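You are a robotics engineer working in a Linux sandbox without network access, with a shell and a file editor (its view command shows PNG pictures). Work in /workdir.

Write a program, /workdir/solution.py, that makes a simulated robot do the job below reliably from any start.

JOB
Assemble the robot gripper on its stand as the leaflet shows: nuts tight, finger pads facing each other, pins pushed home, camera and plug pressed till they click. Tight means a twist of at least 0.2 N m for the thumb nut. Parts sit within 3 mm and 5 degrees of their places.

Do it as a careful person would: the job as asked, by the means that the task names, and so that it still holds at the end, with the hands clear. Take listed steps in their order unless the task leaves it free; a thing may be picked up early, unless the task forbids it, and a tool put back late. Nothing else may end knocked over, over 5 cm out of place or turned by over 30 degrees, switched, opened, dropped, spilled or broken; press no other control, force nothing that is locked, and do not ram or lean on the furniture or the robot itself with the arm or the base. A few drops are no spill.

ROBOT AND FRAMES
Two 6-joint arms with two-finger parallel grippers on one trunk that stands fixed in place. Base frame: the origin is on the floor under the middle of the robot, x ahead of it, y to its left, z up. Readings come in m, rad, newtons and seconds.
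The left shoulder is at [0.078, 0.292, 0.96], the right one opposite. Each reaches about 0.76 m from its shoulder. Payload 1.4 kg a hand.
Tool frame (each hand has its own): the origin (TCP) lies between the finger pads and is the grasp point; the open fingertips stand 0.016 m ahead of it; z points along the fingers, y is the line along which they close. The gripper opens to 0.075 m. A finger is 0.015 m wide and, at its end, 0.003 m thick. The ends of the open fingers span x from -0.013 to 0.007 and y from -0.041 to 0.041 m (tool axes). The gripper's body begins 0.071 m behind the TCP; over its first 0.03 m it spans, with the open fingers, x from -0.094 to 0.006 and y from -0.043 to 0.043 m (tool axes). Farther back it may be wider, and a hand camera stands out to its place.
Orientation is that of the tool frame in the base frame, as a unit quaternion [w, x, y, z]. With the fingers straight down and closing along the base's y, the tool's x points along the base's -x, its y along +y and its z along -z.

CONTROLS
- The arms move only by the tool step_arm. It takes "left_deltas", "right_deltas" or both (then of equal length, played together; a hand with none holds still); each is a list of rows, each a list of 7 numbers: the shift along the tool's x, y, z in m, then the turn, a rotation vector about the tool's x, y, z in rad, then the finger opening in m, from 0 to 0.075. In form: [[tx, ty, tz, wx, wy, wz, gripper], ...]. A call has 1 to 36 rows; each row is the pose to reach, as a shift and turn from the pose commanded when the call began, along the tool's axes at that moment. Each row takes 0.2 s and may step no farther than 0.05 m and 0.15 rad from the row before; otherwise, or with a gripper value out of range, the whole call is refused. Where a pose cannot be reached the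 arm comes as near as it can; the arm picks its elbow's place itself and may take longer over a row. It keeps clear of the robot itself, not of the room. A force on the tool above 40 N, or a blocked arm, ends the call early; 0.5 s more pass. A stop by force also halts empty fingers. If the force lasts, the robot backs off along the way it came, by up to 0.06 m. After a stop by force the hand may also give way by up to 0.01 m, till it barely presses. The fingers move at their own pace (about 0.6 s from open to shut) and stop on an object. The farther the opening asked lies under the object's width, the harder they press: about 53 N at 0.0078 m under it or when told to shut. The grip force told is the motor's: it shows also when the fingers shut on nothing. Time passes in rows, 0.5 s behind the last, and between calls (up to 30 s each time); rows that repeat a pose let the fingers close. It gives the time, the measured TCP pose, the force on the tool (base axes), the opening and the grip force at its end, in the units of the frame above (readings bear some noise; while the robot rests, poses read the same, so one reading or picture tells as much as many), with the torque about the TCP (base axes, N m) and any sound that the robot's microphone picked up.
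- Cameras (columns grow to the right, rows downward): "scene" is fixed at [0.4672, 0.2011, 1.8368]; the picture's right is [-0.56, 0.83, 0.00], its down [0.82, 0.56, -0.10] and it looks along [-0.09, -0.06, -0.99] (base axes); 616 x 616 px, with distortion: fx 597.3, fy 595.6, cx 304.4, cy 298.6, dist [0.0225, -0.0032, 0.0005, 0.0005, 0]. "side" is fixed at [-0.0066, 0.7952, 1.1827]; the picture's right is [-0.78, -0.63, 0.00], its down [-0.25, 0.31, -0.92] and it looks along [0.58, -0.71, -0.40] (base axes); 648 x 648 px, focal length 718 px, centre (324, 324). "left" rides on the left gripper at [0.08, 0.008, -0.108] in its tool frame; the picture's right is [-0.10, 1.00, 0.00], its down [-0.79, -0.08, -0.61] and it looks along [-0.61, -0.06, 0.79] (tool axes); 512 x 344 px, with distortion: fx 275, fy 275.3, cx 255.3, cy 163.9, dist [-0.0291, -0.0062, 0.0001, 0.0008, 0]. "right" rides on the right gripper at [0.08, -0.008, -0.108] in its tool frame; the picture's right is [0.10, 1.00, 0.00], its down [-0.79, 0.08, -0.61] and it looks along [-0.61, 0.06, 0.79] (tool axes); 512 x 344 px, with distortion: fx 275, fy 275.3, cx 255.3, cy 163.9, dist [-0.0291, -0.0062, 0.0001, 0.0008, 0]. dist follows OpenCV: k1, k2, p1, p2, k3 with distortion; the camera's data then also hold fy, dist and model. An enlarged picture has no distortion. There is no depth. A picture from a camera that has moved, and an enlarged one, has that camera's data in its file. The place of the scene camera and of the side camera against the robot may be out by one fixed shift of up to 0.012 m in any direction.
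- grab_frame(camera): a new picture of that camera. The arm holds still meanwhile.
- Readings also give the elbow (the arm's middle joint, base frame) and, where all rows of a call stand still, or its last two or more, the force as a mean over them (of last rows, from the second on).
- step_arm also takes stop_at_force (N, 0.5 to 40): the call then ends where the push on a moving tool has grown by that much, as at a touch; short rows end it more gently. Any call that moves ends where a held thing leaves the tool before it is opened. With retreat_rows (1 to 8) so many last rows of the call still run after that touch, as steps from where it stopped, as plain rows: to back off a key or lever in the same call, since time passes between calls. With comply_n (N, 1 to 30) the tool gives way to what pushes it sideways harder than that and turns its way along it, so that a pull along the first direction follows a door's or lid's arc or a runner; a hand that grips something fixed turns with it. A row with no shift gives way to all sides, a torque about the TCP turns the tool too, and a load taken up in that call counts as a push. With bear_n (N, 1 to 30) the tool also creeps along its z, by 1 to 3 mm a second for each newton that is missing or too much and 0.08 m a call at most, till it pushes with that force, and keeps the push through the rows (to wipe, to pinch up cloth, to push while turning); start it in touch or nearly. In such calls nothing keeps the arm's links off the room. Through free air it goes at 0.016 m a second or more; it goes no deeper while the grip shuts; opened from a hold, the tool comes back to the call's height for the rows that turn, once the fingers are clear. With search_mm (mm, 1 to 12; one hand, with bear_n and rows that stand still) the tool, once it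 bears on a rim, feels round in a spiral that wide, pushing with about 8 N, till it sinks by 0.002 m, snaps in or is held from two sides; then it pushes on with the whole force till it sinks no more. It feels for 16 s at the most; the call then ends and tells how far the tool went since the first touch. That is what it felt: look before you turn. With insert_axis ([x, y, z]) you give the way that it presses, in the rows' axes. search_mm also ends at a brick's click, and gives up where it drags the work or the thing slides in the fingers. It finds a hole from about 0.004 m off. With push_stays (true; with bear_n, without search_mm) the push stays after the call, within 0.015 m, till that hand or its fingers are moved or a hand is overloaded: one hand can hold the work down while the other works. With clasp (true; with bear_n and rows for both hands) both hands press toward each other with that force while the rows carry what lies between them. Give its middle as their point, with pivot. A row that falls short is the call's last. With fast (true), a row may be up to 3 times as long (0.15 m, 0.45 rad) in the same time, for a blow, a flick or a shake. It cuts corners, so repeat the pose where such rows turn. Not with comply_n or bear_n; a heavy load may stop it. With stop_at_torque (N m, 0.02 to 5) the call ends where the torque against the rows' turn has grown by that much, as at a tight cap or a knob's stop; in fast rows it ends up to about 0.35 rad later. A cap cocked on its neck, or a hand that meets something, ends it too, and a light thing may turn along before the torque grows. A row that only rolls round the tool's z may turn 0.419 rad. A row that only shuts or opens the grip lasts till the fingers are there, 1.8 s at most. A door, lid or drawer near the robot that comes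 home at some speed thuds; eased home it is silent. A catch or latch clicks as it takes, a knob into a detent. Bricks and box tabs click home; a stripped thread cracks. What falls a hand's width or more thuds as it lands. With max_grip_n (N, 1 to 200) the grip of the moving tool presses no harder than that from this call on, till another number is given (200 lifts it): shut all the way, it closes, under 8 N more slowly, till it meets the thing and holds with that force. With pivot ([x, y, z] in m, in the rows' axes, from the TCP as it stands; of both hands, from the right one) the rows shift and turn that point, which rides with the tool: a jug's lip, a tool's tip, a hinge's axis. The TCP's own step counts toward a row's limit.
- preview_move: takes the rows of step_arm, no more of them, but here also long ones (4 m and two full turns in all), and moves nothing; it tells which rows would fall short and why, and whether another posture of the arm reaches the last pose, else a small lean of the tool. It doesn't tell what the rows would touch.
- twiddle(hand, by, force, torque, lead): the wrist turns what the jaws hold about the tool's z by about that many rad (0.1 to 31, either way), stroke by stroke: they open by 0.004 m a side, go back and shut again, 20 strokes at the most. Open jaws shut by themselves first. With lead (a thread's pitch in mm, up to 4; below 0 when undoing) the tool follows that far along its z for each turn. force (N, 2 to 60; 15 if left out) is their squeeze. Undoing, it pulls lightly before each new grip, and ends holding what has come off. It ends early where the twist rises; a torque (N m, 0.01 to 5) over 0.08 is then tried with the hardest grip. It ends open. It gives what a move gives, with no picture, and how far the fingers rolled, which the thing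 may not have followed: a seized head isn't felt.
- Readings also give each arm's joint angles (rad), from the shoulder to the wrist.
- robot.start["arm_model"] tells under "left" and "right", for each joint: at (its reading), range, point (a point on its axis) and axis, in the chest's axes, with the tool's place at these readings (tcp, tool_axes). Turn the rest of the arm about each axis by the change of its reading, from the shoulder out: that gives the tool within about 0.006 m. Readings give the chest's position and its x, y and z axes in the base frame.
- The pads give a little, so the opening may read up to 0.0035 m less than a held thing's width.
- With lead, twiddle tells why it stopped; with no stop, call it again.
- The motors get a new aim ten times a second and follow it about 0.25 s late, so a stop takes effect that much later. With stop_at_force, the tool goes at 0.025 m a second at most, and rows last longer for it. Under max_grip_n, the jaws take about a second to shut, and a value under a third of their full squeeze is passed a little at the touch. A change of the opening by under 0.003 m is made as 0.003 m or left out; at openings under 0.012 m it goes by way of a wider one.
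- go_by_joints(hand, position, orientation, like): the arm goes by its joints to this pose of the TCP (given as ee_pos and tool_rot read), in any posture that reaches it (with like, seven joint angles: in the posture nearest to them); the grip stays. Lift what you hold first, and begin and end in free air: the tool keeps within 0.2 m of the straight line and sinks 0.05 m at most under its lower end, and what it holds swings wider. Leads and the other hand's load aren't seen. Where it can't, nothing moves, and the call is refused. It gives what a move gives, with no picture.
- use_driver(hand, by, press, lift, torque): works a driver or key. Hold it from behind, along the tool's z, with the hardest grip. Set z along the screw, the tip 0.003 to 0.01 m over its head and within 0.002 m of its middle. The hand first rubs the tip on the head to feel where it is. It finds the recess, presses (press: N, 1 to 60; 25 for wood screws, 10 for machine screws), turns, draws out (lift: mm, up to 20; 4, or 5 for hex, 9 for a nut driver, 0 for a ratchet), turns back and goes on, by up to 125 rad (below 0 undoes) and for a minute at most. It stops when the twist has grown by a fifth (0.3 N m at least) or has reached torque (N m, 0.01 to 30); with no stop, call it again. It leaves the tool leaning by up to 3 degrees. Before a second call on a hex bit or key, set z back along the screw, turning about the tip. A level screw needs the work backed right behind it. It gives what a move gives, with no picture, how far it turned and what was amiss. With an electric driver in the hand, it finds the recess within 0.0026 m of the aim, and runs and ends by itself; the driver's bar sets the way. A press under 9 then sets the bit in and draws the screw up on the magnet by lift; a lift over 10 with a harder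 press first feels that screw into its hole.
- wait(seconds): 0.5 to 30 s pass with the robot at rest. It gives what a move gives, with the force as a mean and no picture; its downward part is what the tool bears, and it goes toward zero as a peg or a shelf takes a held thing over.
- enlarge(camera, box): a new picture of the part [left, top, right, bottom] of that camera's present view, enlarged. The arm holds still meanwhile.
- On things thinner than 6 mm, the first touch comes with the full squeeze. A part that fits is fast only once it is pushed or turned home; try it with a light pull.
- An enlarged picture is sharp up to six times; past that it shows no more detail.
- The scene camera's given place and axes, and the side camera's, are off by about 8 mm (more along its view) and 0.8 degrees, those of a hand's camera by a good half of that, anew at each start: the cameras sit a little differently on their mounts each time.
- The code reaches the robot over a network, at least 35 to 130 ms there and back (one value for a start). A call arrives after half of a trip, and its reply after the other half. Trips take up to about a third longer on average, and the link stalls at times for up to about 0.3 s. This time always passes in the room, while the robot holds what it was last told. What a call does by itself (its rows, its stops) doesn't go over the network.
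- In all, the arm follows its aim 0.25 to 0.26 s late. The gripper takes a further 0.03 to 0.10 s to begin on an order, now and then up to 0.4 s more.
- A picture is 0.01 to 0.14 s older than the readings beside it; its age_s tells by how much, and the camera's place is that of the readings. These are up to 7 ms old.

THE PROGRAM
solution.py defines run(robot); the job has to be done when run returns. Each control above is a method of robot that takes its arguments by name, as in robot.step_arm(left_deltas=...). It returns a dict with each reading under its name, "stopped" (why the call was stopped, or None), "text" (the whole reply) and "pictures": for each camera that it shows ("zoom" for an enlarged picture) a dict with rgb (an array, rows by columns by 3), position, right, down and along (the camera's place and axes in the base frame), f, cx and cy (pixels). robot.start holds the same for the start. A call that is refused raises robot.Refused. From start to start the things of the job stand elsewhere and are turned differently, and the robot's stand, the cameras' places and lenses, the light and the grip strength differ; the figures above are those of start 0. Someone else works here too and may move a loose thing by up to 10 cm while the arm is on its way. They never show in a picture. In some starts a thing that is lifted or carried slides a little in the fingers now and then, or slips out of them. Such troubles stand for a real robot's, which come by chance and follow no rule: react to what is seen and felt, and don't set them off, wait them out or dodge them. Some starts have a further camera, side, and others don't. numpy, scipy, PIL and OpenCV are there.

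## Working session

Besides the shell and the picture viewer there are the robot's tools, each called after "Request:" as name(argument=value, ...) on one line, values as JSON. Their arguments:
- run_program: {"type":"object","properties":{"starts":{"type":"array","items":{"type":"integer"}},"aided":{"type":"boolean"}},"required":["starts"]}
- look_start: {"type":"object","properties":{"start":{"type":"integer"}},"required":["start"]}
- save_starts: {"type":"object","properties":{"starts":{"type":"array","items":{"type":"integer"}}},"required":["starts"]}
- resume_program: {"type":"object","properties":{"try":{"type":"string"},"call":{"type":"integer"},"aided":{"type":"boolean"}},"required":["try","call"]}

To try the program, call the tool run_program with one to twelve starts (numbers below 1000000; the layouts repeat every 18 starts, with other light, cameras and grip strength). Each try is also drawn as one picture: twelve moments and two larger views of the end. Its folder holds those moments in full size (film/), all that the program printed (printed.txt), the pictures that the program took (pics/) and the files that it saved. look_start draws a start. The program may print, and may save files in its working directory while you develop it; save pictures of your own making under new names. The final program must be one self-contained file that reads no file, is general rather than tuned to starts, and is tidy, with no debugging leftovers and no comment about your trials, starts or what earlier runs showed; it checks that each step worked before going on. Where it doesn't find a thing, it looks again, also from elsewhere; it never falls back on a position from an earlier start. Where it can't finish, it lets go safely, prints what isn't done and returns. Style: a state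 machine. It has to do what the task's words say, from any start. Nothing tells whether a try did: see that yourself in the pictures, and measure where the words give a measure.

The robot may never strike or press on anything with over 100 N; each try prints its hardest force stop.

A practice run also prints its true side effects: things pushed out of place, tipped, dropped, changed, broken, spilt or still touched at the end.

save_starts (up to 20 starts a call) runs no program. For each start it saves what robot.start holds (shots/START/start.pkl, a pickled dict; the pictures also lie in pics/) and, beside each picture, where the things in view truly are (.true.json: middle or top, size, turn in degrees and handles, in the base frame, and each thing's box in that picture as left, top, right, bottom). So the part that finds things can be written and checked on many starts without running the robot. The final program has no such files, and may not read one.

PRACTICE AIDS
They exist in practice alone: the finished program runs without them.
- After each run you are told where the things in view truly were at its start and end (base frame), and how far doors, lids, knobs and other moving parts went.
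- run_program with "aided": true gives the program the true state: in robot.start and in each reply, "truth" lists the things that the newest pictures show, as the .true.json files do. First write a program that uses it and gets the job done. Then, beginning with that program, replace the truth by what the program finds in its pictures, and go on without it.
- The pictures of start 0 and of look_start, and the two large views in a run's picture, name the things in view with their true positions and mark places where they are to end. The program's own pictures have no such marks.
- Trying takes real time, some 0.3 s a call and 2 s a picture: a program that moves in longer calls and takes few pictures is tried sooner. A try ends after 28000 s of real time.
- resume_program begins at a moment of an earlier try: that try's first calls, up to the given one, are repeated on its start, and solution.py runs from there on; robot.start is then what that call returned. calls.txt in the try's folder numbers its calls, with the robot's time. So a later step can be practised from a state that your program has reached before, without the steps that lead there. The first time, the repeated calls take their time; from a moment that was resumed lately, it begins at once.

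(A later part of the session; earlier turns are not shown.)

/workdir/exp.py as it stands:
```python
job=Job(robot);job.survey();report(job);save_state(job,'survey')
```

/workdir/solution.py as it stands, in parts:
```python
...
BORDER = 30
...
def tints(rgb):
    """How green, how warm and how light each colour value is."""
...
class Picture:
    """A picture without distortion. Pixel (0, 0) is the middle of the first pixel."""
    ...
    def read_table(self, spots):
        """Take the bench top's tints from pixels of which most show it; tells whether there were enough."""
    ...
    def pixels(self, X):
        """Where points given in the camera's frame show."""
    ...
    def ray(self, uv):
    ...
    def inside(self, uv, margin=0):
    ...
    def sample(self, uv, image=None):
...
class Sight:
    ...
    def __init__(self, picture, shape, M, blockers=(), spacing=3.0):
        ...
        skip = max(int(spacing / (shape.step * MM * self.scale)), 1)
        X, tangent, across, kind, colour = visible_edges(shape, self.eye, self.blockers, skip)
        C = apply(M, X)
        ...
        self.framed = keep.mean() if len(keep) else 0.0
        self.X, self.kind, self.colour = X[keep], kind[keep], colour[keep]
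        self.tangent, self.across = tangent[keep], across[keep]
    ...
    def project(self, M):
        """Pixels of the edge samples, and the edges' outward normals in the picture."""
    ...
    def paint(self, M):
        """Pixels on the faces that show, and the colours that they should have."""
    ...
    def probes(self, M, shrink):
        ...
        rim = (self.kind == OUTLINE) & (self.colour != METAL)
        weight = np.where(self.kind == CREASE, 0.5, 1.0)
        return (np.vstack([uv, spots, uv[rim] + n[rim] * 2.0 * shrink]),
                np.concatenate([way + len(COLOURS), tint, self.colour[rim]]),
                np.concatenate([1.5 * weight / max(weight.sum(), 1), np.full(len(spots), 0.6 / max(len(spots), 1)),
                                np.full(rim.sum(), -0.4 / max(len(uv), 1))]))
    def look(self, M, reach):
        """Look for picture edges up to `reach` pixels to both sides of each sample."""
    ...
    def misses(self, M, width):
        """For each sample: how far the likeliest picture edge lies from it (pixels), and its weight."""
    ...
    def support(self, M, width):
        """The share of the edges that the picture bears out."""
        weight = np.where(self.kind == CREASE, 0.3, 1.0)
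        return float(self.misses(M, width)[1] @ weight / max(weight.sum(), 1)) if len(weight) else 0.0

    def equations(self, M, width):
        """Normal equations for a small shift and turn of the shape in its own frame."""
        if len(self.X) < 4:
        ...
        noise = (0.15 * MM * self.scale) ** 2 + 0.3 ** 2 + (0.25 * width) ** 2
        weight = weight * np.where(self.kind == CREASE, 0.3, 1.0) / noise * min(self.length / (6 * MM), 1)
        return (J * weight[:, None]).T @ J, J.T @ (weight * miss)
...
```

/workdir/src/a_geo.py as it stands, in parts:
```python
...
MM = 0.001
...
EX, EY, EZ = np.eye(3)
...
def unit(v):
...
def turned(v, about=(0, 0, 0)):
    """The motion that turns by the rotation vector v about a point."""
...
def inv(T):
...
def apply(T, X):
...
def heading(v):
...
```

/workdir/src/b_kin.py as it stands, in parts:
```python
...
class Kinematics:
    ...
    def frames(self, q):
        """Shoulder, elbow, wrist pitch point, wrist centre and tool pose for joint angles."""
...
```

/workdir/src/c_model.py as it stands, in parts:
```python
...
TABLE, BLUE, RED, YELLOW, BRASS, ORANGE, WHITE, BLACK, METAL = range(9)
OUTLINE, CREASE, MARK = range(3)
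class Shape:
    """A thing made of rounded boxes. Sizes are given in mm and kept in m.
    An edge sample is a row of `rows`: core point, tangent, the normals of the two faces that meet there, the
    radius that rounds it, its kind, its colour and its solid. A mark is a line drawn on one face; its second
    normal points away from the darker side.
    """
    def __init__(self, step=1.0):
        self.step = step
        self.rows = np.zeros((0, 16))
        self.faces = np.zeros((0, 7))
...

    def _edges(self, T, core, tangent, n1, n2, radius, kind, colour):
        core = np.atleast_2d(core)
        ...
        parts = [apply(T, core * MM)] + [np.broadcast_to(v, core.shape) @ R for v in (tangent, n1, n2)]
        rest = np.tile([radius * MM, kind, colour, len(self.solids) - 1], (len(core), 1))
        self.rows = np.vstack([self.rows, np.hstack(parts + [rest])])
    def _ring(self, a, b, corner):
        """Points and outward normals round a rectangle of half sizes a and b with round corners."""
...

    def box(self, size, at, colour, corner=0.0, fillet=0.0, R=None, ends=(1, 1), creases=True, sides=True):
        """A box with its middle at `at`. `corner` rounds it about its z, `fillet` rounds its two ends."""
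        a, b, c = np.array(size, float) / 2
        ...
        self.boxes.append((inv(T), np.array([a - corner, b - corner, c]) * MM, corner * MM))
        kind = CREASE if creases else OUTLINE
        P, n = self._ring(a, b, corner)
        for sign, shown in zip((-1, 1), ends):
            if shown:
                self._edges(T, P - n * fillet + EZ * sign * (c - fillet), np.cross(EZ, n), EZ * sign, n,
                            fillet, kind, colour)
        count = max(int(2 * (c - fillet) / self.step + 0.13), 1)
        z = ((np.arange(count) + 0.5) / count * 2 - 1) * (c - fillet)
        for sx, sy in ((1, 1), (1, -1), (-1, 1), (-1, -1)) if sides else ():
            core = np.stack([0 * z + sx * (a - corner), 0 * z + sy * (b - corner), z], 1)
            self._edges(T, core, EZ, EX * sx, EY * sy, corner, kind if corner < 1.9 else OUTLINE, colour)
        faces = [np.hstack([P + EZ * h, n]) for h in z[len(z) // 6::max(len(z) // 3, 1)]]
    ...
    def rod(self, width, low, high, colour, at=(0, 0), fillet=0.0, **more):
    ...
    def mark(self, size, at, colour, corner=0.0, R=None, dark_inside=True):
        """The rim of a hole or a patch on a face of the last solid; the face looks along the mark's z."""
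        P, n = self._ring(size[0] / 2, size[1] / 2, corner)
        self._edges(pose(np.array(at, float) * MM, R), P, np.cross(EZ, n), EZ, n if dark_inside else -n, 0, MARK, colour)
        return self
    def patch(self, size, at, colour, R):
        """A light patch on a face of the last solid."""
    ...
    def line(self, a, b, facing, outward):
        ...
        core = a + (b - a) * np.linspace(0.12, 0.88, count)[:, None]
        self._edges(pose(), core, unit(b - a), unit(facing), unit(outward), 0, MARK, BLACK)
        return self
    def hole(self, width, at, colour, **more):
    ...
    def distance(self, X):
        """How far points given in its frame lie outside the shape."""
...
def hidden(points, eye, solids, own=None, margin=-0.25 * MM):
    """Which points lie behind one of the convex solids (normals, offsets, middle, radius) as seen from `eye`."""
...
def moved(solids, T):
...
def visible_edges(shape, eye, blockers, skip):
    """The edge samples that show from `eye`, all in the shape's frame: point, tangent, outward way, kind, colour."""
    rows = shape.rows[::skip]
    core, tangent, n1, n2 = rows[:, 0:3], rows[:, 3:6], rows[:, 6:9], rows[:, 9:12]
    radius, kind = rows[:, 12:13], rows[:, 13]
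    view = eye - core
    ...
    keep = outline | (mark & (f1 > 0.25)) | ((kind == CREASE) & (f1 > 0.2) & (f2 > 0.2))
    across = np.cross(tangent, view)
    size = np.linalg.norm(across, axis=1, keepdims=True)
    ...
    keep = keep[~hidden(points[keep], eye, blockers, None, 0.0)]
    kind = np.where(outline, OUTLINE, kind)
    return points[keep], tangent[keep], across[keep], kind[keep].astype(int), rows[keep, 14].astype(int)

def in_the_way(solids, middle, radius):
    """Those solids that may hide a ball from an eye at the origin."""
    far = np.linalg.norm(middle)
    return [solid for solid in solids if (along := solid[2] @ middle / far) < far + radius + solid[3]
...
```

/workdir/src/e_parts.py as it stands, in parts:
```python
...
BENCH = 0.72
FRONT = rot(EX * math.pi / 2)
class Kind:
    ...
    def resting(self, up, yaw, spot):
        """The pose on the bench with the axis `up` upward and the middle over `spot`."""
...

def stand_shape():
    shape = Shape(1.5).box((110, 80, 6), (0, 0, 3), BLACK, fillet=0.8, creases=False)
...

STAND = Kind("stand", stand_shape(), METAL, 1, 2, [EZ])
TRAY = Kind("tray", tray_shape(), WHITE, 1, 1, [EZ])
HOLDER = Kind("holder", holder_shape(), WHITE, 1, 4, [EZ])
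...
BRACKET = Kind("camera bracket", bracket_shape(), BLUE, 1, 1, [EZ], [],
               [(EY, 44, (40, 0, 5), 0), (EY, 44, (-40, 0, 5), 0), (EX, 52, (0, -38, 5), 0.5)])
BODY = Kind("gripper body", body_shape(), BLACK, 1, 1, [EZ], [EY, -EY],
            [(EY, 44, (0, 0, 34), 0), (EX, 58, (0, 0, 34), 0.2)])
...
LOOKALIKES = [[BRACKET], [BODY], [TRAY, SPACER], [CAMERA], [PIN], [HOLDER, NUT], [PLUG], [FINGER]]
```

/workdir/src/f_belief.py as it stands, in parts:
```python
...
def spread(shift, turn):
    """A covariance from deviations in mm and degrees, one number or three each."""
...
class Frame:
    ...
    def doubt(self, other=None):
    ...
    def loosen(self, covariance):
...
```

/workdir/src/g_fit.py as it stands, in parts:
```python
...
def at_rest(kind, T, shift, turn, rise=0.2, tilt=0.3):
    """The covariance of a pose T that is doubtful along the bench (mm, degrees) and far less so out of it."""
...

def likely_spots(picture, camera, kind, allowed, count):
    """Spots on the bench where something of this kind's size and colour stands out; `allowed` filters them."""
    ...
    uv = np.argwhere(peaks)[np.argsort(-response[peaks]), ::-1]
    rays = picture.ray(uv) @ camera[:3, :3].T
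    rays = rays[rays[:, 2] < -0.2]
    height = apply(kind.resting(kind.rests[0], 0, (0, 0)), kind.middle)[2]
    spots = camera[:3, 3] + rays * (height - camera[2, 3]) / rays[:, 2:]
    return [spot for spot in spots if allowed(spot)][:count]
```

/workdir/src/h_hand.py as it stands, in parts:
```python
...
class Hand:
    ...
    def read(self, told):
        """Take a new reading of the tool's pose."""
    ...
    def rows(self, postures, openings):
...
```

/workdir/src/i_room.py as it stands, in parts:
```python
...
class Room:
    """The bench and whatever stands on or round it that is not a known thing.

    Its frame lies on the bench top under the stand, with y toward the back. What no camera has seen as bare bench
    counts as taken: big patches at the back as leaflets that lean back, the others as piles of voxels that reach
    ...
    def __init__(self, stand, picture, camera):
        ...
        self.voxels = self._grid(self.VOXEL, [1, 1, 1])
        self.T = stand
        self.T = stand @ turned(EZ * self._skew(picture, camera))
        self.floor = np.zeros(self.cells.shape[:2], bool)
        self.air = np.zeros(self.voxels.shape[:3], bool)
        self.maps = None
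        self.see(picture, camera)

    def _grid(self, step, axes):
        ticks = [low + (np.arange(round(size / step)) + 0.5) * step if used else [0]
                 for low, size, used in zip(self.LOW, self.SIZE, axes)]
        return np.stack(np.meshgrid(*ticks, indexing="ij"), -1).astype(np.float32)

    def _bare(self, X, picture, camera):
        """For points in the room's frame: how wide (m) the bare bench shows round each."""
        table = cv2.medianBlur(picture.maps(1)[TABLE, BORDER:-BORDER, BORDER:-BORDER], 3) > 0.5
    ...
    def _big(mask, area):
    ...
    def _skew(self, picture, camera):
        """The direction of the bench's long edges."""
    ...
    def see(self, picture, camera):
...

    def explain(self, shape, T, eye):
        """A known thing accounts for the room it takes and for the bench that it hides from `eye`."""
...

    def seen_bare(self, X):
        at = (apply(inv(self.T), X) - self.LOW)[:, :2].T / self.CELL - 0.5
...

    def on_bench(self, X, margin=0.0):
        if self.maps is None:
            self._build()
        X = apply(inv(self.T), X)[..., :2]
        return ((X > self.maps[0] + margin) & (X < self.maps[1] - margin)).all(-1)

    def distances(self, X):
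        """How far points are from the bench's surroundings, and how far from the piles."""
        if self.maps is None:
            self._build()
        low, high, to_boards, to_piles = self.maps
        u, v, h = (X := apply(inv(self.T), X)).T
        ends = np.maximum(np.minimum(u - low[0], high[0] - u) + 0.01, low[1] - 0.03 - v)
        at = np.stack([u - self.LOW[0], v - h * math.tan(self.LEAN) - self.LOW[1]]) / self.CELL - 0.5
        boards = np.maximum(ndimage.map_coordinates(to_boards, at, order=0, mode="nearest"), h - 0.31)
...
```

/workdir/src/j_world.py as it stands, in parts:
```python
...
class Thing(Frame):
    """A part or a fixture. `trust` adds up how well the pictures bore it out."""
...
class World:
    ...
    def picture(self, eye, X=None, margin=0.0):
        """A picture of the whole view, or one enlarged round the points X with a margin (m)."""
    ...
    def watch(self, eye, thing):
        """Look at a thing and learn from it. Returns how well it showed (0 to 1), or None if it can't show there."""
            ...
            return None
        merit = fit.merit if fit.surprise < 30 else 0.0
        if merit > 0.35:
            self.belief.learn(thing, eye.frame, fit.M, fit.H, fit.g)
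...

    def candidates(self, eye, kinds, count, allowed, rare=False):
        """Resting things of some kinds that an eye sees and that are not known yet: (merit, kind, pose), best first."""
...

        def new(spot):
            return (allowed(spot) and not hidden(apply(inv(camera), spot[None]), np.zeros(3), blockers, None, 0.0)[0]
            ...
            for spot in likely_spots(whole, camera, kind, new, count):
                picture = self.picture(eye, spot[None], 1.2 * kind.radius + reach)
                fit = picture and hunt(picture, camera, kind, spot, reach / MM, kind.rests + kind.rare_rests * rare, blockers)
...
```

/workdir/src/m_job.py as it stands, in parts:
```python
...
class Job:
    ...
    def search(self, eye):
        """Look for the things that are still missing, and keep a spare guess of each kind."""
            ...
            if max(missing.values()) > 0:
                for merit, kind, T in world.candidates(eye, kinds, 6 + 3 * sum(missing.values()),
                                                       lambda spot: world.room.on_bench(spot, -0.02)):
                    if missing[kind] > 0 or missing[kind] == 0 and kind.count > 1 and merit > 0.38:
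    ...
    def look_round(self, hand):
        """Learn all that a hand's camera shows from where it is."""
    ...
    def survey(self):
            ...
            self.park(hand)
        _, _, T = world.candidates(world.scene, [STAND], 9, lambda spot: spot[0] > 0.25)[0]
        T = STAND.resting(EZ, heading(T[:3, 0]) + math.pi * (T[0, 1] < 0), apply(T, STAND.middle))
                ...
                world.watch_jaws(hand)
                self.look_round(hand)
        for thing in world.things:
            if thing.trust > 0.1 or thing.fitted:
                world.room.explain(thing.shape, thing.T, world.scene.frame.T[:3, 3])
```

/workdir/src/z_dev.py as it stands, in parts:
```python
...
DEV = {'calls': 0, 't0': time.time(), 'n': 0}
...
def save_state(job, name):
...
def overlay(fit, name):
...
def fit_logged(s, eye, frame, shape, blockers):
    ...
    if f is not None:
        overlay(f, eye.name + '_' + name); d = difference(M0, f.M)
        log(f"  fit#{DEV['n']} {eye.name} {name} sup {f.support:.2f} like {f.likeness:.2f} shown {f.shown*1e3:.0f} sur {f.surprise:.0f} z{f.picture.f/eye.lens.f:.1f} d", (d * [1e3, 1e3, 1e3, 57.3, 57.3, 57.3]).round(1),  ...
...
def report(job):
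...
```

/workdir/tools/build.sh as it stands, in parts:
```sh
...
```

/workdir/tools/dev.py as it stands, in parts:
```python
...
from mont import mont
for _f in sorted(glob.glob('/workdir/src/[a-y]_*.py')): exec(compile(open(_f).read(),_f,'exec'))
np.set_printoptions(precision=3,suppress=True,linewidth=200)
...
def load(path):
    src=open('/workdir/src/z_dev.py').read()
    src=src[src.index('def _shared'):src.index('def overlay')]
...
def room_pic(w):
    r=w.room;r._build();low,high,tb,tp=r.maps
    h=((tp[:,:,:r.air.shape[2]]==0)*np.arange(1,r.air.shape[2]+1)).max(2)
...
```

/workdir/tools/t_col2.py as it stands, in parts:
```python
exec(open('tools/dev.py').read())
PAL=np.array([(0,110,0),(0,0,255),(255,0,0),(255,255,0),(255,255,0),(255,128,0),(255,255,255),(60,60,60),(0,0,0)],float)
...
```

View /workdir/v/a.png

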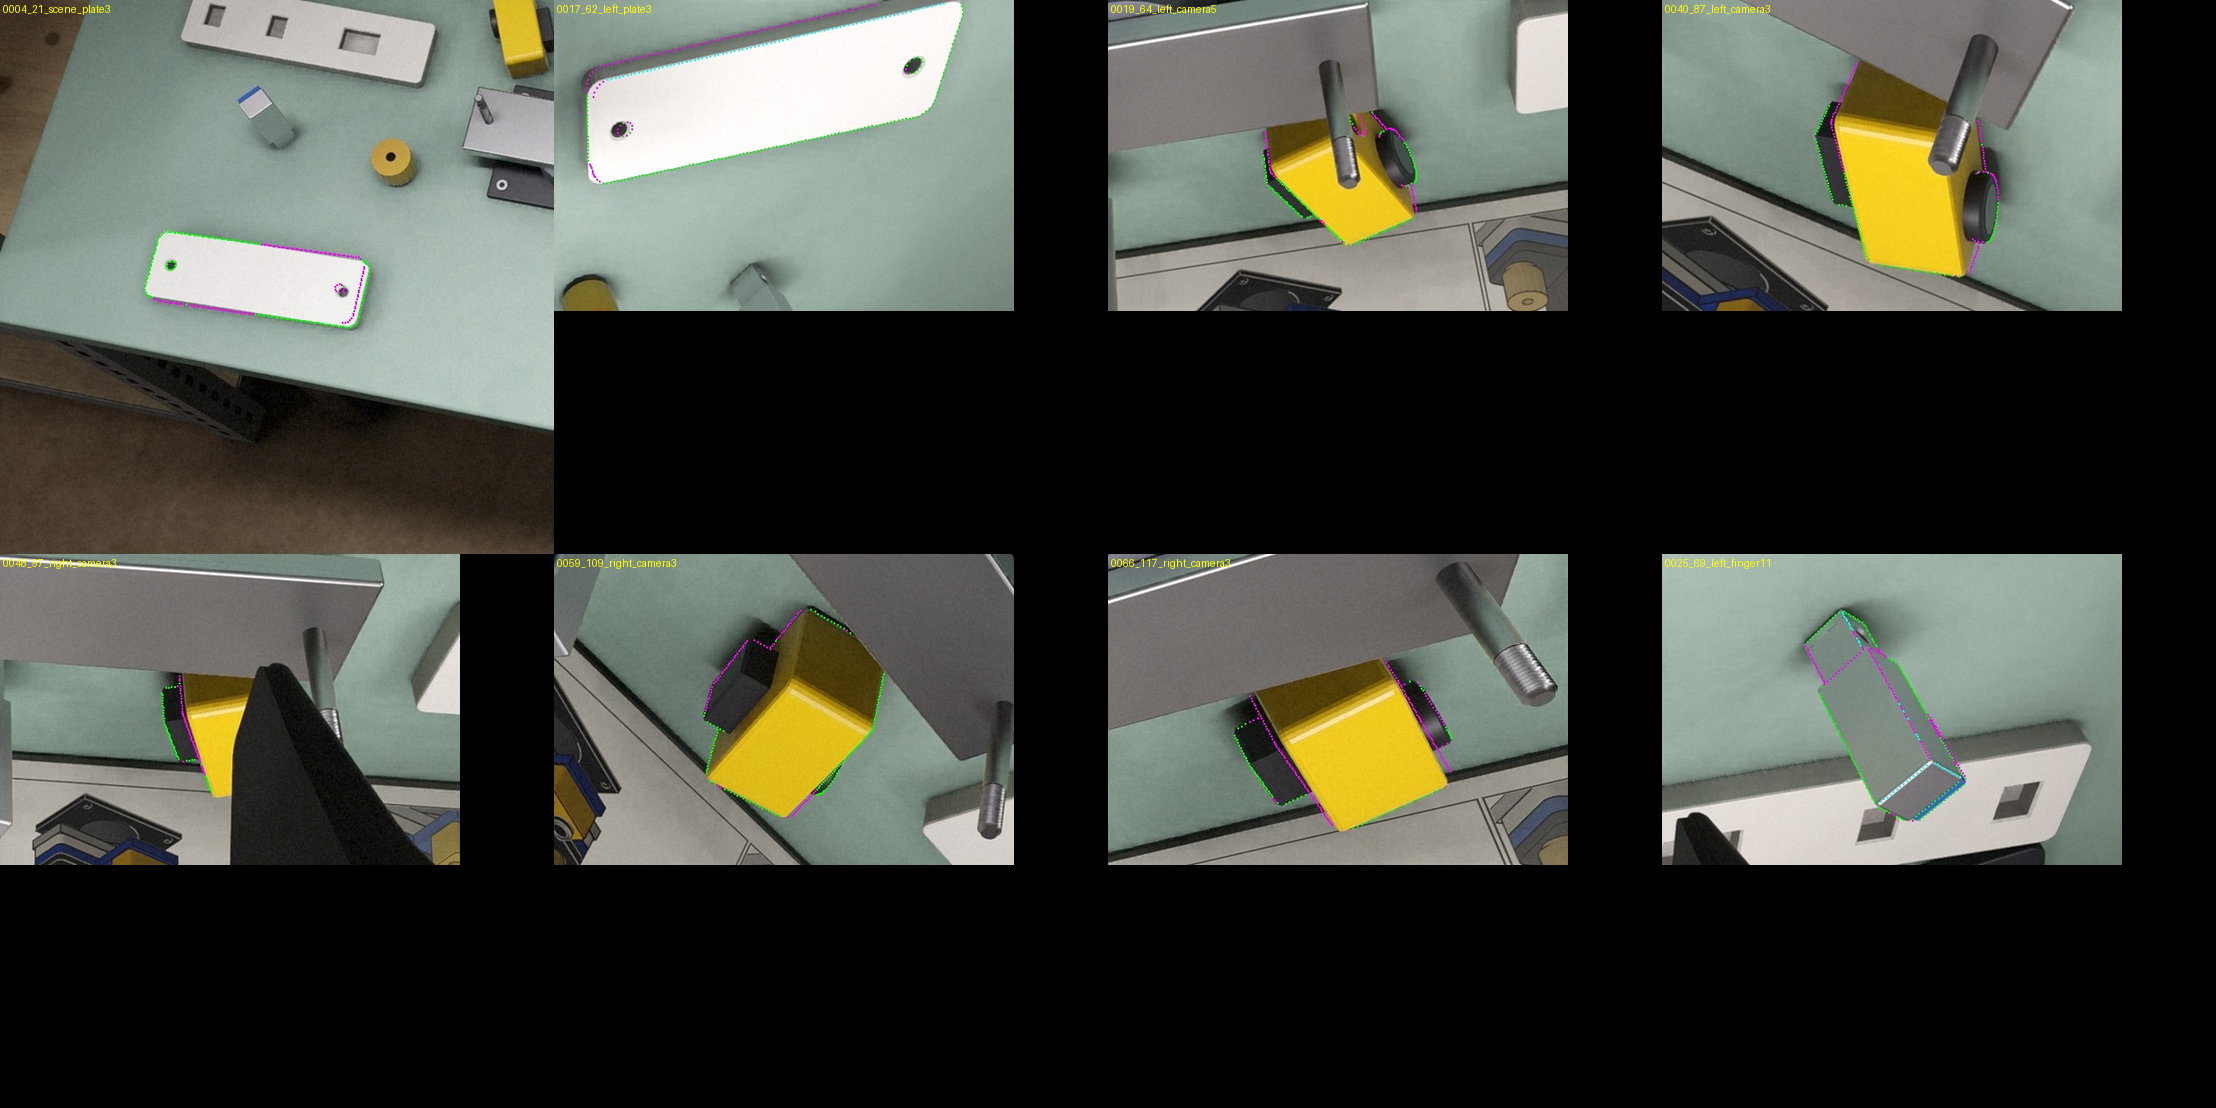

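```bash
cd /workdir; python3 - <<'E'
import sys;sys.path.insert(0,'tools')
from ed import *
# edge weights
sub('c_model.py','''radius that rounds it, its kind, its colour and its solid. A mark is a line drawn on one face; its second
    normal points away from the darker side.''','''radius that rounds it, whether it is a mark, its colour, its solid, and its weights as an outline and as a
    crease. A mark is a line drawn on one face; its second normal points away from the darker side.''')
sub('c_model.py','np.zeros((0, 16))','np.zeros((0, 18))')
sub('c_model.py','def _edges(self, T, core, tangent, n1, n2, radius, kind, colour):','def _edges(self, T, core, tangent, n1, n2, radius, colour, weights, mark=False):')
sub('c_model.py','[radius * MM, kind, colour, len(self.solids) - 1]','[radius * MM, mark, colour, len(self.solids) - 1, *weights]')
sub('c_model.py','''ends=(1, 1), creases=True, sides=True):
        """A box with its middle at `at`. `corner` rounds it about its z, `fillet` rounds its two ends."""''','''ends=(1, 1), creases=(0, 0, 0)):
        """A box with its middle at `at`. `corner` rounds it about its z, `fillet` rounds its two ends.

        `ends` weighs the rims of its bottom and top as outlines; `creases` weighs them and its sides as inner edges.
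        """''')
between('c_model.py','        kind = CREASE if creases else OUTLINE\n','        count = max(int(2 * (c - fillet)','''        P, n = self._ring(a, b, corner)
        for sign, weights in zip((-1, 1), zip(ends, creases)):
            if any(weights):
                self._edges(T, P - n * fillet + EZ * sign * (c - fillet), np.cross(EZ, n), EZ * sign, n, fillet, colour, weights)
''')
sub('c_model.py',' if sides else ():',':')
sub('c_model.py','corner, kind if corner < 1.9 else OUTLINE, colour)','corner, colour, (1, creases[2]))')
sub('c_model.py','n if dark_inside else -n, 0, MARK, colour)','n if dark_inside else -n, 0, colour,\n                    (1, 1), True)')
sub('c_model.py','unit(outward), 0, MARK, BLACK)','unit(outward), 0, BLACK, (1, 1), True)')
between('c_model.py','    radius, kind = rows[:, 12:13]','    across = np.cross(tangent, view)','''    radius, mark = rows[:, 12:13], rows[:, 13] > 0
    view = eye - core
    view /= np.linalg.norm(view, axis=1, keepdims=True)
    f1, f2 = (n1 * view).sum(1), (n2 * view).sum(1)
    outline = ~mark & (f1 * f2 <= 0)
    weight = np.where(outline, rows[:, 16], rows[:, 17])
    keep = (weight > 0) & (outline | (mark & (f1 > 0.25)) | (~mark & (f1 > 0.02) & (f2 > 0.02)))
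''')
between('c_model.py','    kind = np.where(outline, OUTLINE, kind)','\n\ndef in_the_way','''    kind = np.where(outline, OUTLINE, np.where(mark, MARK, CREASE))
    return points[keep], tangent[keep], across[keep], kind[keep], rows[keep, 14].astype(int), weight[keep]
''')
sub('c_model.py','point, tangent, outward way, kind, colour.','point, tangent, outward way, kind, colour, weight.')
sub('d_pic.py','X, tangent, across, kind, colour = vis','X, tangent, across, kind, colour, weight = vis')
sub('d_pic.py','self.X, self.kind, self.colour = X[keep], kind[keep], colour[keep]','self.X, self.kind, self.colour, self.weight = X[keep], kind[keep], colour[keep], weight[keep]')
sub('d_pic.py','''        weight = np.where(self.kind == CREASE, 0.5, 1.0)
''','')
sub('d_pic.py','1.5 * weight / max(weight.sum(), 1)','1.5 * self.weight / max(self.weight.sum(), 1)')
between('d_pic.py','        weight = np.where(self.kind == CREASE, 0.3, 1.0)\n        return float','\n    def equations','        return float(self.misses(M, width)[1] @ self.weight / max(self.weight.sum(), 1)) if len(self.X) else 0.0\n')
sub('d_pic.py','weight * np.where(self.kind == CREASE, 0.3, 1.0) / noise','weight * self.weight / noise')
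between('e_parts.py','def stand_shape','STAND = Kind','''PLATE = dict(ends=(0.3, 1), creases=(0, 1, 0))


def stand_shape():
    shape = Shape(1.5).box((110, 80, 6), (0, 0, 3), BLACK, fillet=0.8, ends=(0.5, 1))
    for x, y in ((1, 1), (1, -1), (-1, 1), (-1, -1)):
        shape.hole(7.5, (46.2 * x, 31 * y, 6.2), METAL, dark_inside=False)
    shape.rod(57.5, 6, 25, BLACK, ends=(0, 0.5))
    shape.box((140, 43.8, 9.8), (0, 0, 36.9), METAL, fillet=0.6, ends=(0.6, 1), creases=(0, 0.6, 0))
    for x in (-57, 57):
        shape.rod(5.8, 41.8, 83.7, METAL, at=(x, 0), fillet=1.2, ends=(0, 1))
    return shape


def spacer_shape():
    shape = Shape(1.5).box((140, 44, 12), (0, 0, 6), WHITE, 6.4, 0.4, **PLATE)
    return shape.hole(6, (-57, 0, 11.2), WHITE).hole(6, (57, 0, 11.2), WHITE)


def bracket_shape():
    shape = Shape(1.5).box((140, 44, 10), (0, 0, 5), BLUE, 6.4, 0.6, ends=(0.6, 1), creases=(0, 0.4, 0))
    shape.hole(7.6, (-57, 0, 10), BLUE).hole(7.6, (57, 0, 10), BLUE)
    shape.box((51.4, 54.7, 10), (0, -48.35, 5), BLUE, ends=(0.6, 1), creases=(0, 0.4, 0))
    return shape.mark((26, 16), (0, -56, 10), BLUE)


def body_shape():
    shape = Shape(1.5).box((140, 44, 7.7), (0, 0, 3.85), BLACK, 6.2, 0.6)
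    shape.hole(7.4, (-57, 0, 7.7), BLACK).hole(7.4, (57, 0, 7.7), BLACK)
    shape.box((57.6, 44, 42), (0, 0, 25), BLACK, fillet=3.8, ends=(0, 1))
    shape.patch((44.6, 20.7), (0, -22.1, 26.6), WHITE, FRONT)
    for x in (-17, 17):
        shape.box((20.1, 29.9, 20), (x, 0, 56), METAL, fillet=0.3, creases=(0, 0.4, 0.3))
        shape.mark((10.4, 14.6), (x, 0, 66), METAL).hole(4.8, (x, -15, 57.1), METAL, R=FRONT)
    return shape


def nut_shape():
    shape = Shape().rod(19.6, 0, 5, BRASS, ends=(0.5, 0))
    return shape.rod(25.5, 5, 26, BRASS, creases=(0.3, 0.6, 0)).hole(6, (0, 0, 26), BRASS)


def finger_shape():
    shape = Shape().box((10.1, 13.9, 19.8), (0, 0, 9.9), METAL, fillet=0.6, ends=(1, 0), creases=(0.2, 0, 0.2))
    shape.hole(5.8, (0, -7, 10), METAL, R=FRONT).hole(5.8, (0, 7, 10), METAL, R=FRONT.T)
    shape.box((13.8, 18.1, 48.2), (0, 0, 43.9), METAL, fillet=1.2, creases=(0.1, 0.5, 0.2))
    return shape.box((4, 16.7, 27), (7.9, 0, 53.5), BLUE, fillet=0.8)


def pin_shape():
    return Shape().box((15, 15, 22), (0, 0, 41), RED, fillet=2.5).rod(4.9, 0, 30, METAL, fillet=0.8, ends=(1, 0))


def camera_shape():
    shape = Shape().box((24.2, 14.6, 8), (0, 0, -4), BLACK, fillet=1.0, ends=(1, 0))
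    shape.box((52, 32, 28), (0, 0, 14), YELLOW, fillet=3.3).hole(11, (14, 0, 28), YELLOW)
    return shape.rod(19.6, 28, 31.7, BLACK, at=(-11, 0), fillet=0.6)


def plug_shape():
    shape = Shape().rod(9.9, 0, 9, METAL, fillet=0.8, ends=(1, 0)).rod(15, 9, 19, METAL, fillet=0.3)
    return shape.rod(13.8, 19, 33, ORANGE, fillet=3.4, ends=(0, 1))


def tray_shape():
    shape = Shape(1.5).box((170, 44, 12), (0, 0, 6), WHITE, 4, 0.6, **PLATE).mark((26, 16), (36, 0, 12), WHITE)
    return shape.mark((11.5, 15.5), (-66, 0, 12), WHITE).mark((11.5, 15.5), (-22, 0, 12), WHITE)


def holder_shape():
    return Shape().box((28, 28, 10), (0, 0, 5), WHITE, 4, 0.6, **PLATE).hole(11.5, (0, 0, 10), WHITE)


''')
# room
between('i_room.py','    Its frame lies','    """\n\n    CELL','''    Its frame lies on the bench top under the stand, with y toward the back. Wide patches at the back that no camera
    has seen as bare bench are leaflets, which lean back. Whatever else hides the bench from the scene camera is a
    pile of voxels, from which each later view carves those that it looks through.
''')
between('i_room.py','        self.T = stand\n','    def _grid','''        self.T = stand
        self.T = stand @ turned(EZ * self._skew(picture, camera))
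        self.eye = apply(inv(self.T), camera[:3, 3])
        self.floor = np.zeros(self.cells.shape[:2], bool)
        self.air = np.zeros(self.voxels.shape[:3], bool)
        self.see(picture, camera)
        self.top = self.floor.copy()
        self.in_view = picture.inside(picture.pixels(apply(inv(camera) @ self.T, self.cells)), 2)
        bench = self._big(ndimage.binary_opening(self.floor, iterations=3), 2000)
        ranges = [self.cells[:, 0, 0][bench.sum(1) > 20], self.cells[0, :, 1][bench.sum(0) > 20]]
        self.low, self.high = np.array([(ticks.min(), ticks.max()) for ticks in ranges]).T
        self.maps = None

''')
between('i_room.py','    def explain(','    def seen_bare','''    def explain(self, shape, T):
        """A known thing accounts for the room it takes and for the bench that it hides from the scene camera."""
        T = inv(self.T) @ T
        near = np.linalg.norm(self.cells - T[:3, 3], axis=-1) < 0.2
        behind = hidden(self.cells[near], self.eye, moved(shape.solids, T), None, 7 * MM)
        self.floor[near] |= behind
        self.top[near] |= behind
        near = np.linalg.norm(self.voxels - T[:3, 3], axis=-1) < 0.15
        self.air[near] |= shape.distance(apply(inv(T), self.voxels[near])) < 12 * MM
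        X = apply(T, shape.cloud)[:, :2]
        self.low, self.high = np.minimum(self.low, X.min(0) - 0.01), np.maximum(self.high, X.max(0) + 0.01)
        self.maps = None

    def _build(self):
        u, v = self.cells[..., 0], self.cells[..., 1]
        within = ((self.cells[..., :2] > self.low + 6 * MM) & (self.cells[..., :2] < self.high - 6 * MM)).all(-1)
        taken = (~ndimage.binary_opening(self.floor, iterations=2) | ~within) & (v > 0.05)
        boards = cv2.morphologyEx(taken.astype(np.uint8), cv2.MORPH_OPEN, np.ones((101, 45))) > 0
        to_boards = (ndimage.distance_transform_edt(~boards) - ndimage.distance_transform_edt(boards)) * self.CELL
        front = v[boards & (np.abs(u) < 0.1)].min(initial=1.0)
        piles = ~np.where(self.in_view, self.top, self.floor) & within & (v < front - 8 * MM)
        piles = self._big(ndimage.binary_opening(piles), 20)
        piles = ndimage.binary_dilation(piles, iterations=2)
        X = self.voxels[~self.air]
        shadows = self.eye + (X - self.eye) * self.eye[2] / (self.eye[2] - X[:, 2:])
        solid = ~self.air
        solid[~self.air] = ndimage.map_coordinates(piles, (shadows - self.LOW)[:, :2].T / self.CELL - 0.5, order=0)
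        solid = np.pad(self._big(solid, 3), ((0, 0), (0, 0), (0, 6)))
        self.maps = to_boards, ndimage.distance_transform_edt(~solid) * self.VOXEL

''')
between('i_room.py','    def on_bench','        at = np.stack([u - self.LOW[0]','''    def on_bench(self, X, margin=0.0):
        X = apply(inv(self.T), X)[..., :2]
        return ((X > self.low + margin) & (X < self.high - margin)).all(-1)

    def distances(self, X):
        """How far points are from the bench's surroundings, and how far from the piles."""
        if self.maps is None:
            self._build()
        low, high, (to_boards, to_piles) = self.low, self.high, self.maps
        u, v, h = (X := apply(inv(self.T), X)).T
        ends = np.maximum(np.minimum(u - low[0], high[0] - u) + 0.01, low[1] - 0.03 - v)
''')
between('g_fit.py','def likely_spots',None,'''def on_plane(picture, camera, uv, height):
    """Where the rays of some pixels meet a level plane; those that don't are sent far away."""
    rays = picture.ray(uv) @ camera[:3, :3].T
    return camera[:3, 3] + rays * (height - camera[2, 3]) / np.minimum(rays[..., 2:], -0.05)


def likely_spots(picture, camera, kind, region):
    """Spots where something of this kind's size and colour stands out, best first; `region` tells where to look."""
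    scale = picture.f / max((camera[2, 3] - BENCH) / max(-camera[2, 2], 0.5), 0.05)
    size = np.sort(kind.size)[1] * scale * (0.3 if kind.radius > 0.05 else 0.25)
    maps = picture.maps(1)[:, BORDER:-BORDER, BORDER:-BORDER]
    height = apply(kind.resting(kind.rests[0], 0, (0, 0)), kind.middle)[2]
    spots = on_plane(picture, camera, np.stack(np.meshgrid(*map(np.arange, picture.size)), -1), height)
    hue = {WHITE: 0.3, METAL: 0.3, BLACK: 1.5}.get(kind.colour, 2.5)
    mixed = ((1 - maps[TABLE] + hue * maps[kind.colour]) / (1 + hue) * region(spots)).astype(np.float32)
    response = cv2.GaussianBlur(mixed, (0, 0), size) - cv2.GaussianBlur(mixed, (0, 0), 2.5 * size)
    response *= cv2.GaussianBlur(maps[TABLE], (0, 0), 0.03 * scale) > 0.12
    peaks = (response == cv2.dilate(response, np.ones((2 * int(2 * size) + 3,) * 2))) & (response > 0.03)
    return spots[peaks][np.argsort(-response[peaks])]
''')
between('j_world.py','        def new(spot):','                picture = self.picture(eye, spot[None]','''        def region(X):
            reach = np.min([np.linalg.norm((X - hand.kinematics.foot)[..., :2], axis=-1) for hand in self.hands], 0)
            return (reach < 0.78) & (self.room.on_bench(X, -0.04) if self.room else X[..., 0] > 0.25) & allowed(X)

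        for kind in kinds:
            reach = max(0.6 * kind.radius, 0.015)
            spots = likely_spots(whole, camera, kind, region)
            spots = spots[~hidden(apply(inv(camera), spots), np.zeros(3), blockers, None, 0.0)]
            if self.room and len(spots):
                spots = spots[self.room.distances(spots)[0] > -0.025]
            for spot in spots[:count]:
''')
sub('j_world.py','def candidates(self, eye, kinds, count, allowed, rare=False):','def candidates(self, eye, kinds, count, allowed=lambda X: True, rare=False):')
sub('j_world.py','''        rays = picture.ray(uv)
        X = rays * (BENCH - camera[2, 3]) / np.minimum(rays @ camera[2, :3], -0.05)[:, None]
        spots = apply(camera, X)
''','''        spots = on_plane(picture, camera, uv, BENCH)
        X = apply(inv(camera), spots)
''')
sub('j_world.py','''        merit = fit.merit if fit.surprise < 30 else 0.0
''','''        if fit.surprise > 25 and fit.merit > 0.35 and not thing.fitted and not thing.parent:
            thing.loosen(at_rest(thing.kind, thing.T, 4, 4, 1, 1))
            fit = self.fit(eye, thing, thing.shape, blockers)
        merit = fit.merit if fit.surprise < 30 else 0.0
''')
sub('m_job.py','''6 + 3 * sum(missing.values()),
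                                                       lambda spot: world.room.on_bench(spot, -0.02)):''','''4 + 3 * sum(missing.values())):''')
sub('m_job.py',', 9, lambda spot: spot[0] > 0.25)',', 9)')
sub('m_job.py','thing.shape, thing.T, world.scene.frame.T[:3, 3])','thing.shape, thing.T)')
sub('m_job.py','''                self.look_round(hand)
''','''                self.look_round(hand)
                self.search(world.eyes[hand])
''')
sub('z_dev.py','''        overlay(f, eye''','''        if DEV.get('rec') and name != 'jaws' and f.support > 0.25: pickle.dump((frame.kind.name, f.picture.raw, f.picture.f, f.picture.centre, f.picture.table, f.M, frame.doubt(eye.frame), blockers, eye.name, frame.parent is not None), open('fits.pkl', 'ab'))
        overlay(f, eye''')
s=open('tools/dev.py').read()
s=s.replace('low,high,tb,tp=r.maps','tb,tp=r.maps;low,high=r.low,r.high');open('tools/dev.py','w').write(s)
E
cat > tools/t_find.py <<'E'
exec(open('tools/dev.py').read())
import cProfile,pstats
ims=[]
def one(n):
    R=Fake(n);t0=time.time();job=Job(R);w=job.world;tr=truth(n)
    for h in w.hands: h.read(h.kinematics.frames(h.parking)[-1])
    c=w.candidates(w.scene,[STAND],9);T=c[0][2]
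    T = STAND.resting(EZ, heading(T[:3, 0]) + math.pi * (T[0, 1] < 0), apply(T, STAND.middle))
    w.stand=Thing(w.belief,STAND,T,spread(.05,.05));w.stand.fitted=True;w.things.append(w.stand);w.watch(w.scene,w.stand)
    w.room=Room(T,w.picture(w.scene),w.scene.frame.T);job.search(w.scene)
    out=[]
    for t in w.things[1:]:
        ok=any(u['name']==t.kind.name and np.linalg.norm((t.middle-u['centre'])[:2])<0.035 for u in tr) or t.kind in(TRAY,HOLDER)
        out.append(f"{'' if ok else '!'}{t.kind.name.split()[-1]} {t.trust/.3+.42:.2f}");w.room.explain(t.shape,t.T)
    print(n,f'{time.time()-t0:.0f}s {R.count} stand {c[0][0]:.2f}',len(w.things)-1,*out);ims.append(room_pic(w))
if sys.argv[1]=='p':
    cProfile.run('one(int(sys.argv[2]))','/tmp/prof');pstats.Stats('/tmp/prof').sort_stats('cumtime').print_stats(32)
else:
    for n in map(int,sys.argv[1:]): one(n)
    mont(ims,'v/a.png',2,0.8)
E
export OMP_NUM_THREADS=1 OPENBLAS_NUM_THREADS=1; python3 tools/t_find.py p 8 | cut -c1-150 | sed 's/\/workdir\/src\///' | grep -v '^$' | head -42
```

```text
8 18s 57 stand 0.51 12 bracket 0.76 plate 0.71 tray 0.52 camera 0.42 pin 0.65 pin 0.53 nut 0.75 holder 0.51 nut 0.37 plug 0.44 finger 0.44 !finger 0.1
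Thu Dec 24 13:40:32 2026    /tmp/prof
         6053175 function calls (6052677 primitive calls) in 22.128 seconds
   Ordered by: cumulative time
   List reduced from 551 to 32 due to restriction <32>
   ncalls  tottime  percall  cumtime  percall filename:lineno(function)
        1    0.000    0.000   22.128   22.128 {built-in method builtins.exec}
        1    0.003    0.003   22.128   22.128 <string>:1(<module>)
        1    0.001    0.001   22.125   22.125 /workdir/tools/t_find.py:4(one)
        9    0.010    0.001   16.872    1.875 j_world.py:165(candidates)
        1    0.001    0.001   15.564   15.564 m_job.py:28(search)
      103    0.049    0.000   14.587    0.142 g_fit.py:110(hunt)
      294    0.070    0.000    8.663    0.029 g_fit.py:33(__init__)
   298736    6.246    0.000    6.246    0.000 {method 'reduce' of 'numpy.ufunc' objects}
     3264    0.205    0.000    5.713    0.002 g_fit.py:11(slide)
     1396    0.846    0.001    4.627    0.003 d_pic.py:168(look)
        1    0.453    0.453    4.117    4.117 <string>:20(__init__)
     4967    0.135    0.000    3.389    0.001 d_pic.py:105(__init__)
    28595    0.016    0.000    3.060    0.000 {method 'max' of 'numpy.ndarray' objects}
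     4967    0.700    0.000    2.756    0.001 c_model.py:154(visible_edges)
    13573    1.410    0.000    2.590    0.000 c_model.py:131(hidden)
     3264    0.129    0.000    1.649    0.001 d_pic.py:157(probes)
   141880    0.070    0.000    1.450    0.000 {method 'sum' of 'numpy.ndarray' objects}
     3558    0.164    0.000    1.337    0.000 d_pic.py:130(paint)
     4482    0.117    0.000    1.250    0.000 d_pic.py:213(equations)
       11    0.025    0.002    1.217    0.111 g_fit.py:139(likely_spots)
     7759    0.293    0.000    1.038    0.000 d_pic.py:150(motion)
     1777    0.137    0.000    1.004    0.001 d_pic.py:18(colour_shares)
     3264    0.386    0.000    0.988    0.000 d_pic.py:238(shift_scores)
     1540    0.045    0.000    0.964    0.001 {built-in method builtins.sum}
      105    0.947    0.009    0.947    0.009 {warpAffine}
      126    0.008    0.000    0.939    0.007 j_world.py:65(picture)
     5584    0.318    0.000    0.918    0.000 d_pic.py:177(<genexpr>)
     4798    0.025    0.000    0.645    0.000 f_belief.py:10(difference)
```

```bash
cd /workdir; export OMP_NUM_THREADS=1 OPENBLAS_NUM_THREADS=1; cat > /tmp/a.py <<'E'
exec(open('tools/dev.py').read())
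R=Fake(8);job=Job(R);w=job.world
for h in w.hands: h.read(h.kinematics.frames(h.parking)[-1])
c=w.candidates(w.scene,[STAND],9);T=c[0][2]
T = STAND.resting(EZ, heading(T[:3, 0]) + math.pi * (T[0, 1] < 0), apply(T, STAND.middle))
w.stand=Thing(w.belief,STAND,T,spread(.05,.05));w.stand.fitted=True;w.things.append(w.stand);w.watch(w.scene,w.stand)
w.room=Room(T,w.picture(w.scene),w.scene.frame.T)
_h=hunt;F=[]
def hunt(picture,camera,kind,spot,*a):
    f=_h(picture,camera,kind,spot,*a);print(spot,f and (round(f.support,2),round(f.likeness,2)));F.append(f);return f
_l=likely_spots
def likely_spots(*a):
    s=_l(*a);print(np.c_[s,w.room.distances(s)[0]][:10]);return s
w.candidates(w.scene,[BODY],7)
mont([room_pic(w)],'v/a.png',1)
E
python3 /tmp/a.py
```

```text
[[ 0.394 -0.266  0.753  0.236]
 [ 0.287 -0.588  0.753  0.022]
 [ 0.431 -0.46   0.753  0.15 ]
 [ 0.744  0.46   0.753 -0.01 ]
 [ 0.756 -0.179  0.753 -0.012]
 [ 0.284  0.276  0.753  0.194]
 [ 0.285 -0.441  0.753  0.169]
 [ 0.464  0.079  0.753  0.164]
 [ 0.642  0.473  0.753 -0.022]
 [ 0.633 -0.582  0.753 -0.008]]
[ 0.394 -0.266  0.753] (0.15, 0.4)
[ 0.287 -0.588  0.753] (0.23, 0.46)
[ 0.431 -0.46   0.753] (0.21, 0.83)
[0.744 0.46  0.753] (0.22, 0.91)
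[ 0.756 -0.179  0.753] (0.29, 0.94)
[0.284 0.276 0.753] (0.28, 0.6)
[ 0.285 -0.441  0.753] (0.19, 0.33)
```

View /workdir/v/a.png

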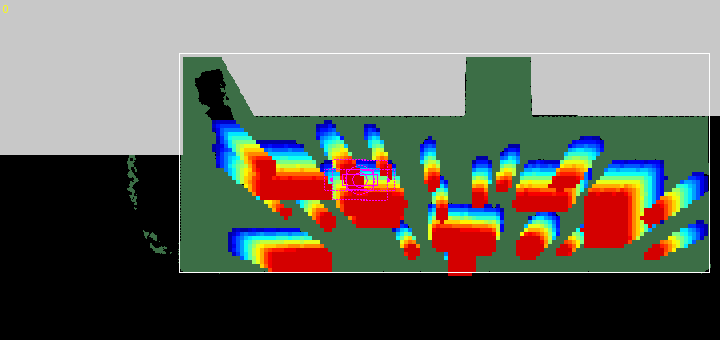

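```bash
cd /workdir; export OMP_NUM_THREADS=1 OPENBLAS_NUM_THREADS=1; sed -i 's/self.room.on_bench(X, -0.04)/self.room.on_bench(X, 0.002)/' src/j_world.py; (python3 tools/t_find.py 0 1 2 5 3 > v/f1.txt 2>&1 &) ; sleep 5; python3 tools/t_find.py 6 7 8 10 11 > v/f2.txt 2>&1; sleep 6; cat v/f1.txt v/f2.txt
```

```text
0 9s 47 stand 0.65 14 bracket 0.87 body 0.66 plate 0.88 tray 0.84 camera 0.37 pin 0.81 pin 0.75 holder 0.55 nut 0.51 !nut 0.59 nut 0.40 plug 0.54 finger 0.54 finger 0.56
1 10s 51 stand 0.62 12 bracket 0.85 body 0.78 plate 0.77 tray 0.72 pin 0.70 pin 0.62 holder 0.72 nut 0.65 nut 0.37 plug 0.66 finger 0.60 finger 0.56
2 11s 44 stand 0.53 13 bracket 0.88 body 0.84 plate 0.89 tray 0.79 camera 0.43 pin 0.91 pin 0.84 holder 0.55 nut 0.56 !nut 0.49 plug 0.72 finger 0.60 finger 0.50
5 8s 49 stand 0.61 11 !bracket 0.35 body 0.68 tray 0.85 plate 0.82 camera 0.52 pin 0.70 pin 0.62 holder 0.42 plug 0.55 finger 0.54 finger 0.60
3 10s 47 stand 0.51 12 bracket 0.57 body 0.80 tray 0.82 plate 0.83 pin 0.81 pin 0.71 nut 0.60 holder 0.48 nut 0.46 plug 0.58 finger 0.55 finger 0.42
6 9s 52 stand 0.54 12 bracket 0.81 body 0.81 plate 0.94 tray 0.78 camera 0.53 pin 0.87 pin 0.81 holder 0.49 nut 0.43 plug 0.47 finger 0.58 finger 0.55
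7 11s 51 stand 0.52 14 bracket 0.77 body 0.47 plate 0.72 tray 0.57 camera 0.57 pin 0.63 pin 0.58 nut 0.74 nut 0.66 holder 0.58 !nut 0.38 plug 0.62 finger 0.64 finger 0.48
8 10s 53 stand 0.51 13 bracket 0.76 body 0.56 plate 0.71 tray 0.52 camera 0.43 pin 0.65 pin 0.54 nut 0.75 holder 0.51 nut 0.37 plug 0.44 finger 0.52 finger 0.44
10 10s 55 stand 0.55 13 bracket 0.83 body 0.67 plate 0.88 tray 0.86 camera 0.50 pin 0.89 pin 0.73 nut 0.62 holder 0.56 nut 0.55 plug 0.42 finger 0.69 finger 0.64
11 9s 45 stand 0.60 12 bracket 0.87 body 0.68 tray 0.86 plate 0.86 camera 0.53 pin 0.84 pin 0.82 nut 0.75 holder 0.51 !nut 0.46 plug 0.60 finger 0.56
```

```bash
cd /workdir; cat > exp.py <<'E'
DEV['rec']=1
job=Job(robot);job.survey();report(job);save_state(job,'survey')
E
tools/build.sh; cat > /tmp/a.py <<'E'
exec(open('tools/dev.py').read())
ims=[]
for n,name in ((5,'camera bracket'),(5,'thumb nut'),(2,'thumb nut'),(11,'thumb nut'),(11,'padded finger'),(3,'wrist camera')):
    R=Fake(n);p=Picture(R.full);C=p.told
    g=np.stack(np.meshgrid(np.arange(.33,.6,.01),np.arange(-.25,.25,.01),[BENCH]),-1).reshape(-1,3)
    p.read_table(p.pixels(apply(inv(C),g)));kind=[k for l in LOOKALIKES for k in l if k.name==name][0]
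    S=likely_spots(p,C,kind,lambda X:(X[...,0]>0.3)&(X[...,0]<0.6))
    for t in truth(n):
        if t['name']==name:
            d=np.linalg.norm((S-t['centre'])[:,:2],axis=1);spot=S[d.argmin()]
            uv=p.pixels(apply(inv(C),spot));h=int(max(p.f*(kind.radius*1.8),51));uv=np.clip(uv,h,616-h).astype(int)
            z=Picture(R.enlarge('scene',[*(uv-h),*(uv+h)])['pictures']['zoom']);z.table=p.table
            f=hunt(z,C,kind,spot,max(kind.radius/MM*0.6,15),kind.rests,[])
            print(n,name,d.argmin(),d.min().round(3),round(f.support,2),round(f.likeness,2),np.round(tints(z.sample(f.sight.paint(f.M)[0][:,None]).mean(0)[0]),2),np.round(p.table,2))
            c=f.sight.project(f.M)[0].mean(0);im=draw(z,[f],1,1)
            ims.append(cv2.resize(im,(220,220),interpolation=cv2.INTER_AREA) if kind is BRACKET else im[int(max(c[1]-110,0)):,int(max(c[0]-110,0)):][:220,:220])
mont(ims,'v/a.png',5)
E
export OMP_NUM_THREADS=1 OPENBLAS_NUM_THREADS=1; python3 /tmp/a.py
```

```text
1896 solution.py
5 camera bracket 0 0.015 0.58 0.99 [  0.04  -1.07 150.95] [  0.08  -0.08 156.5 ]
5 thumb nut 2 0.004 0.39 0.57 [  0.09   0.22 232.63] [  0.08  -0.08 156.5 ]
5 thumb nut 3 0.005 0.27 0.6 [  0.01   0.06 244.95] [  0.08  -0.08 156.5 ]
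2 thumb nut 1 0.015 0.39 0.6 [ -0.    -0.   254.68] [  0.11  -0.08 145.67]
2 thumb nut 2 0.015 0.67 1.0 [  0.27   0.67 206.78] [  0.11  -0.08 145.67]
11 thumb nut 3 0.017 0.35 0.73 [  0.04   0.09 191.11] [  0.11  -0.09 181.76]
11 thumb nut 1 0.028 0.4 0.99 [  0.37   0.95 110.45] [  0.11  -0.09 181.76]
11 padded finger 51 0.071 0.43 0.59 [  0.01  -0.08 101.47] [  0.11  -0.09 181.76]
11 padded finger 9 0.034 0.61 0.85 [  0.03  -0.18 169.53] [  0.11  -0.09 181.76]
3 wrist camera 10 0.003 0.49 0.91 [  0.15   0.4  145.69] [  0.08  -0.03 194.31]
```

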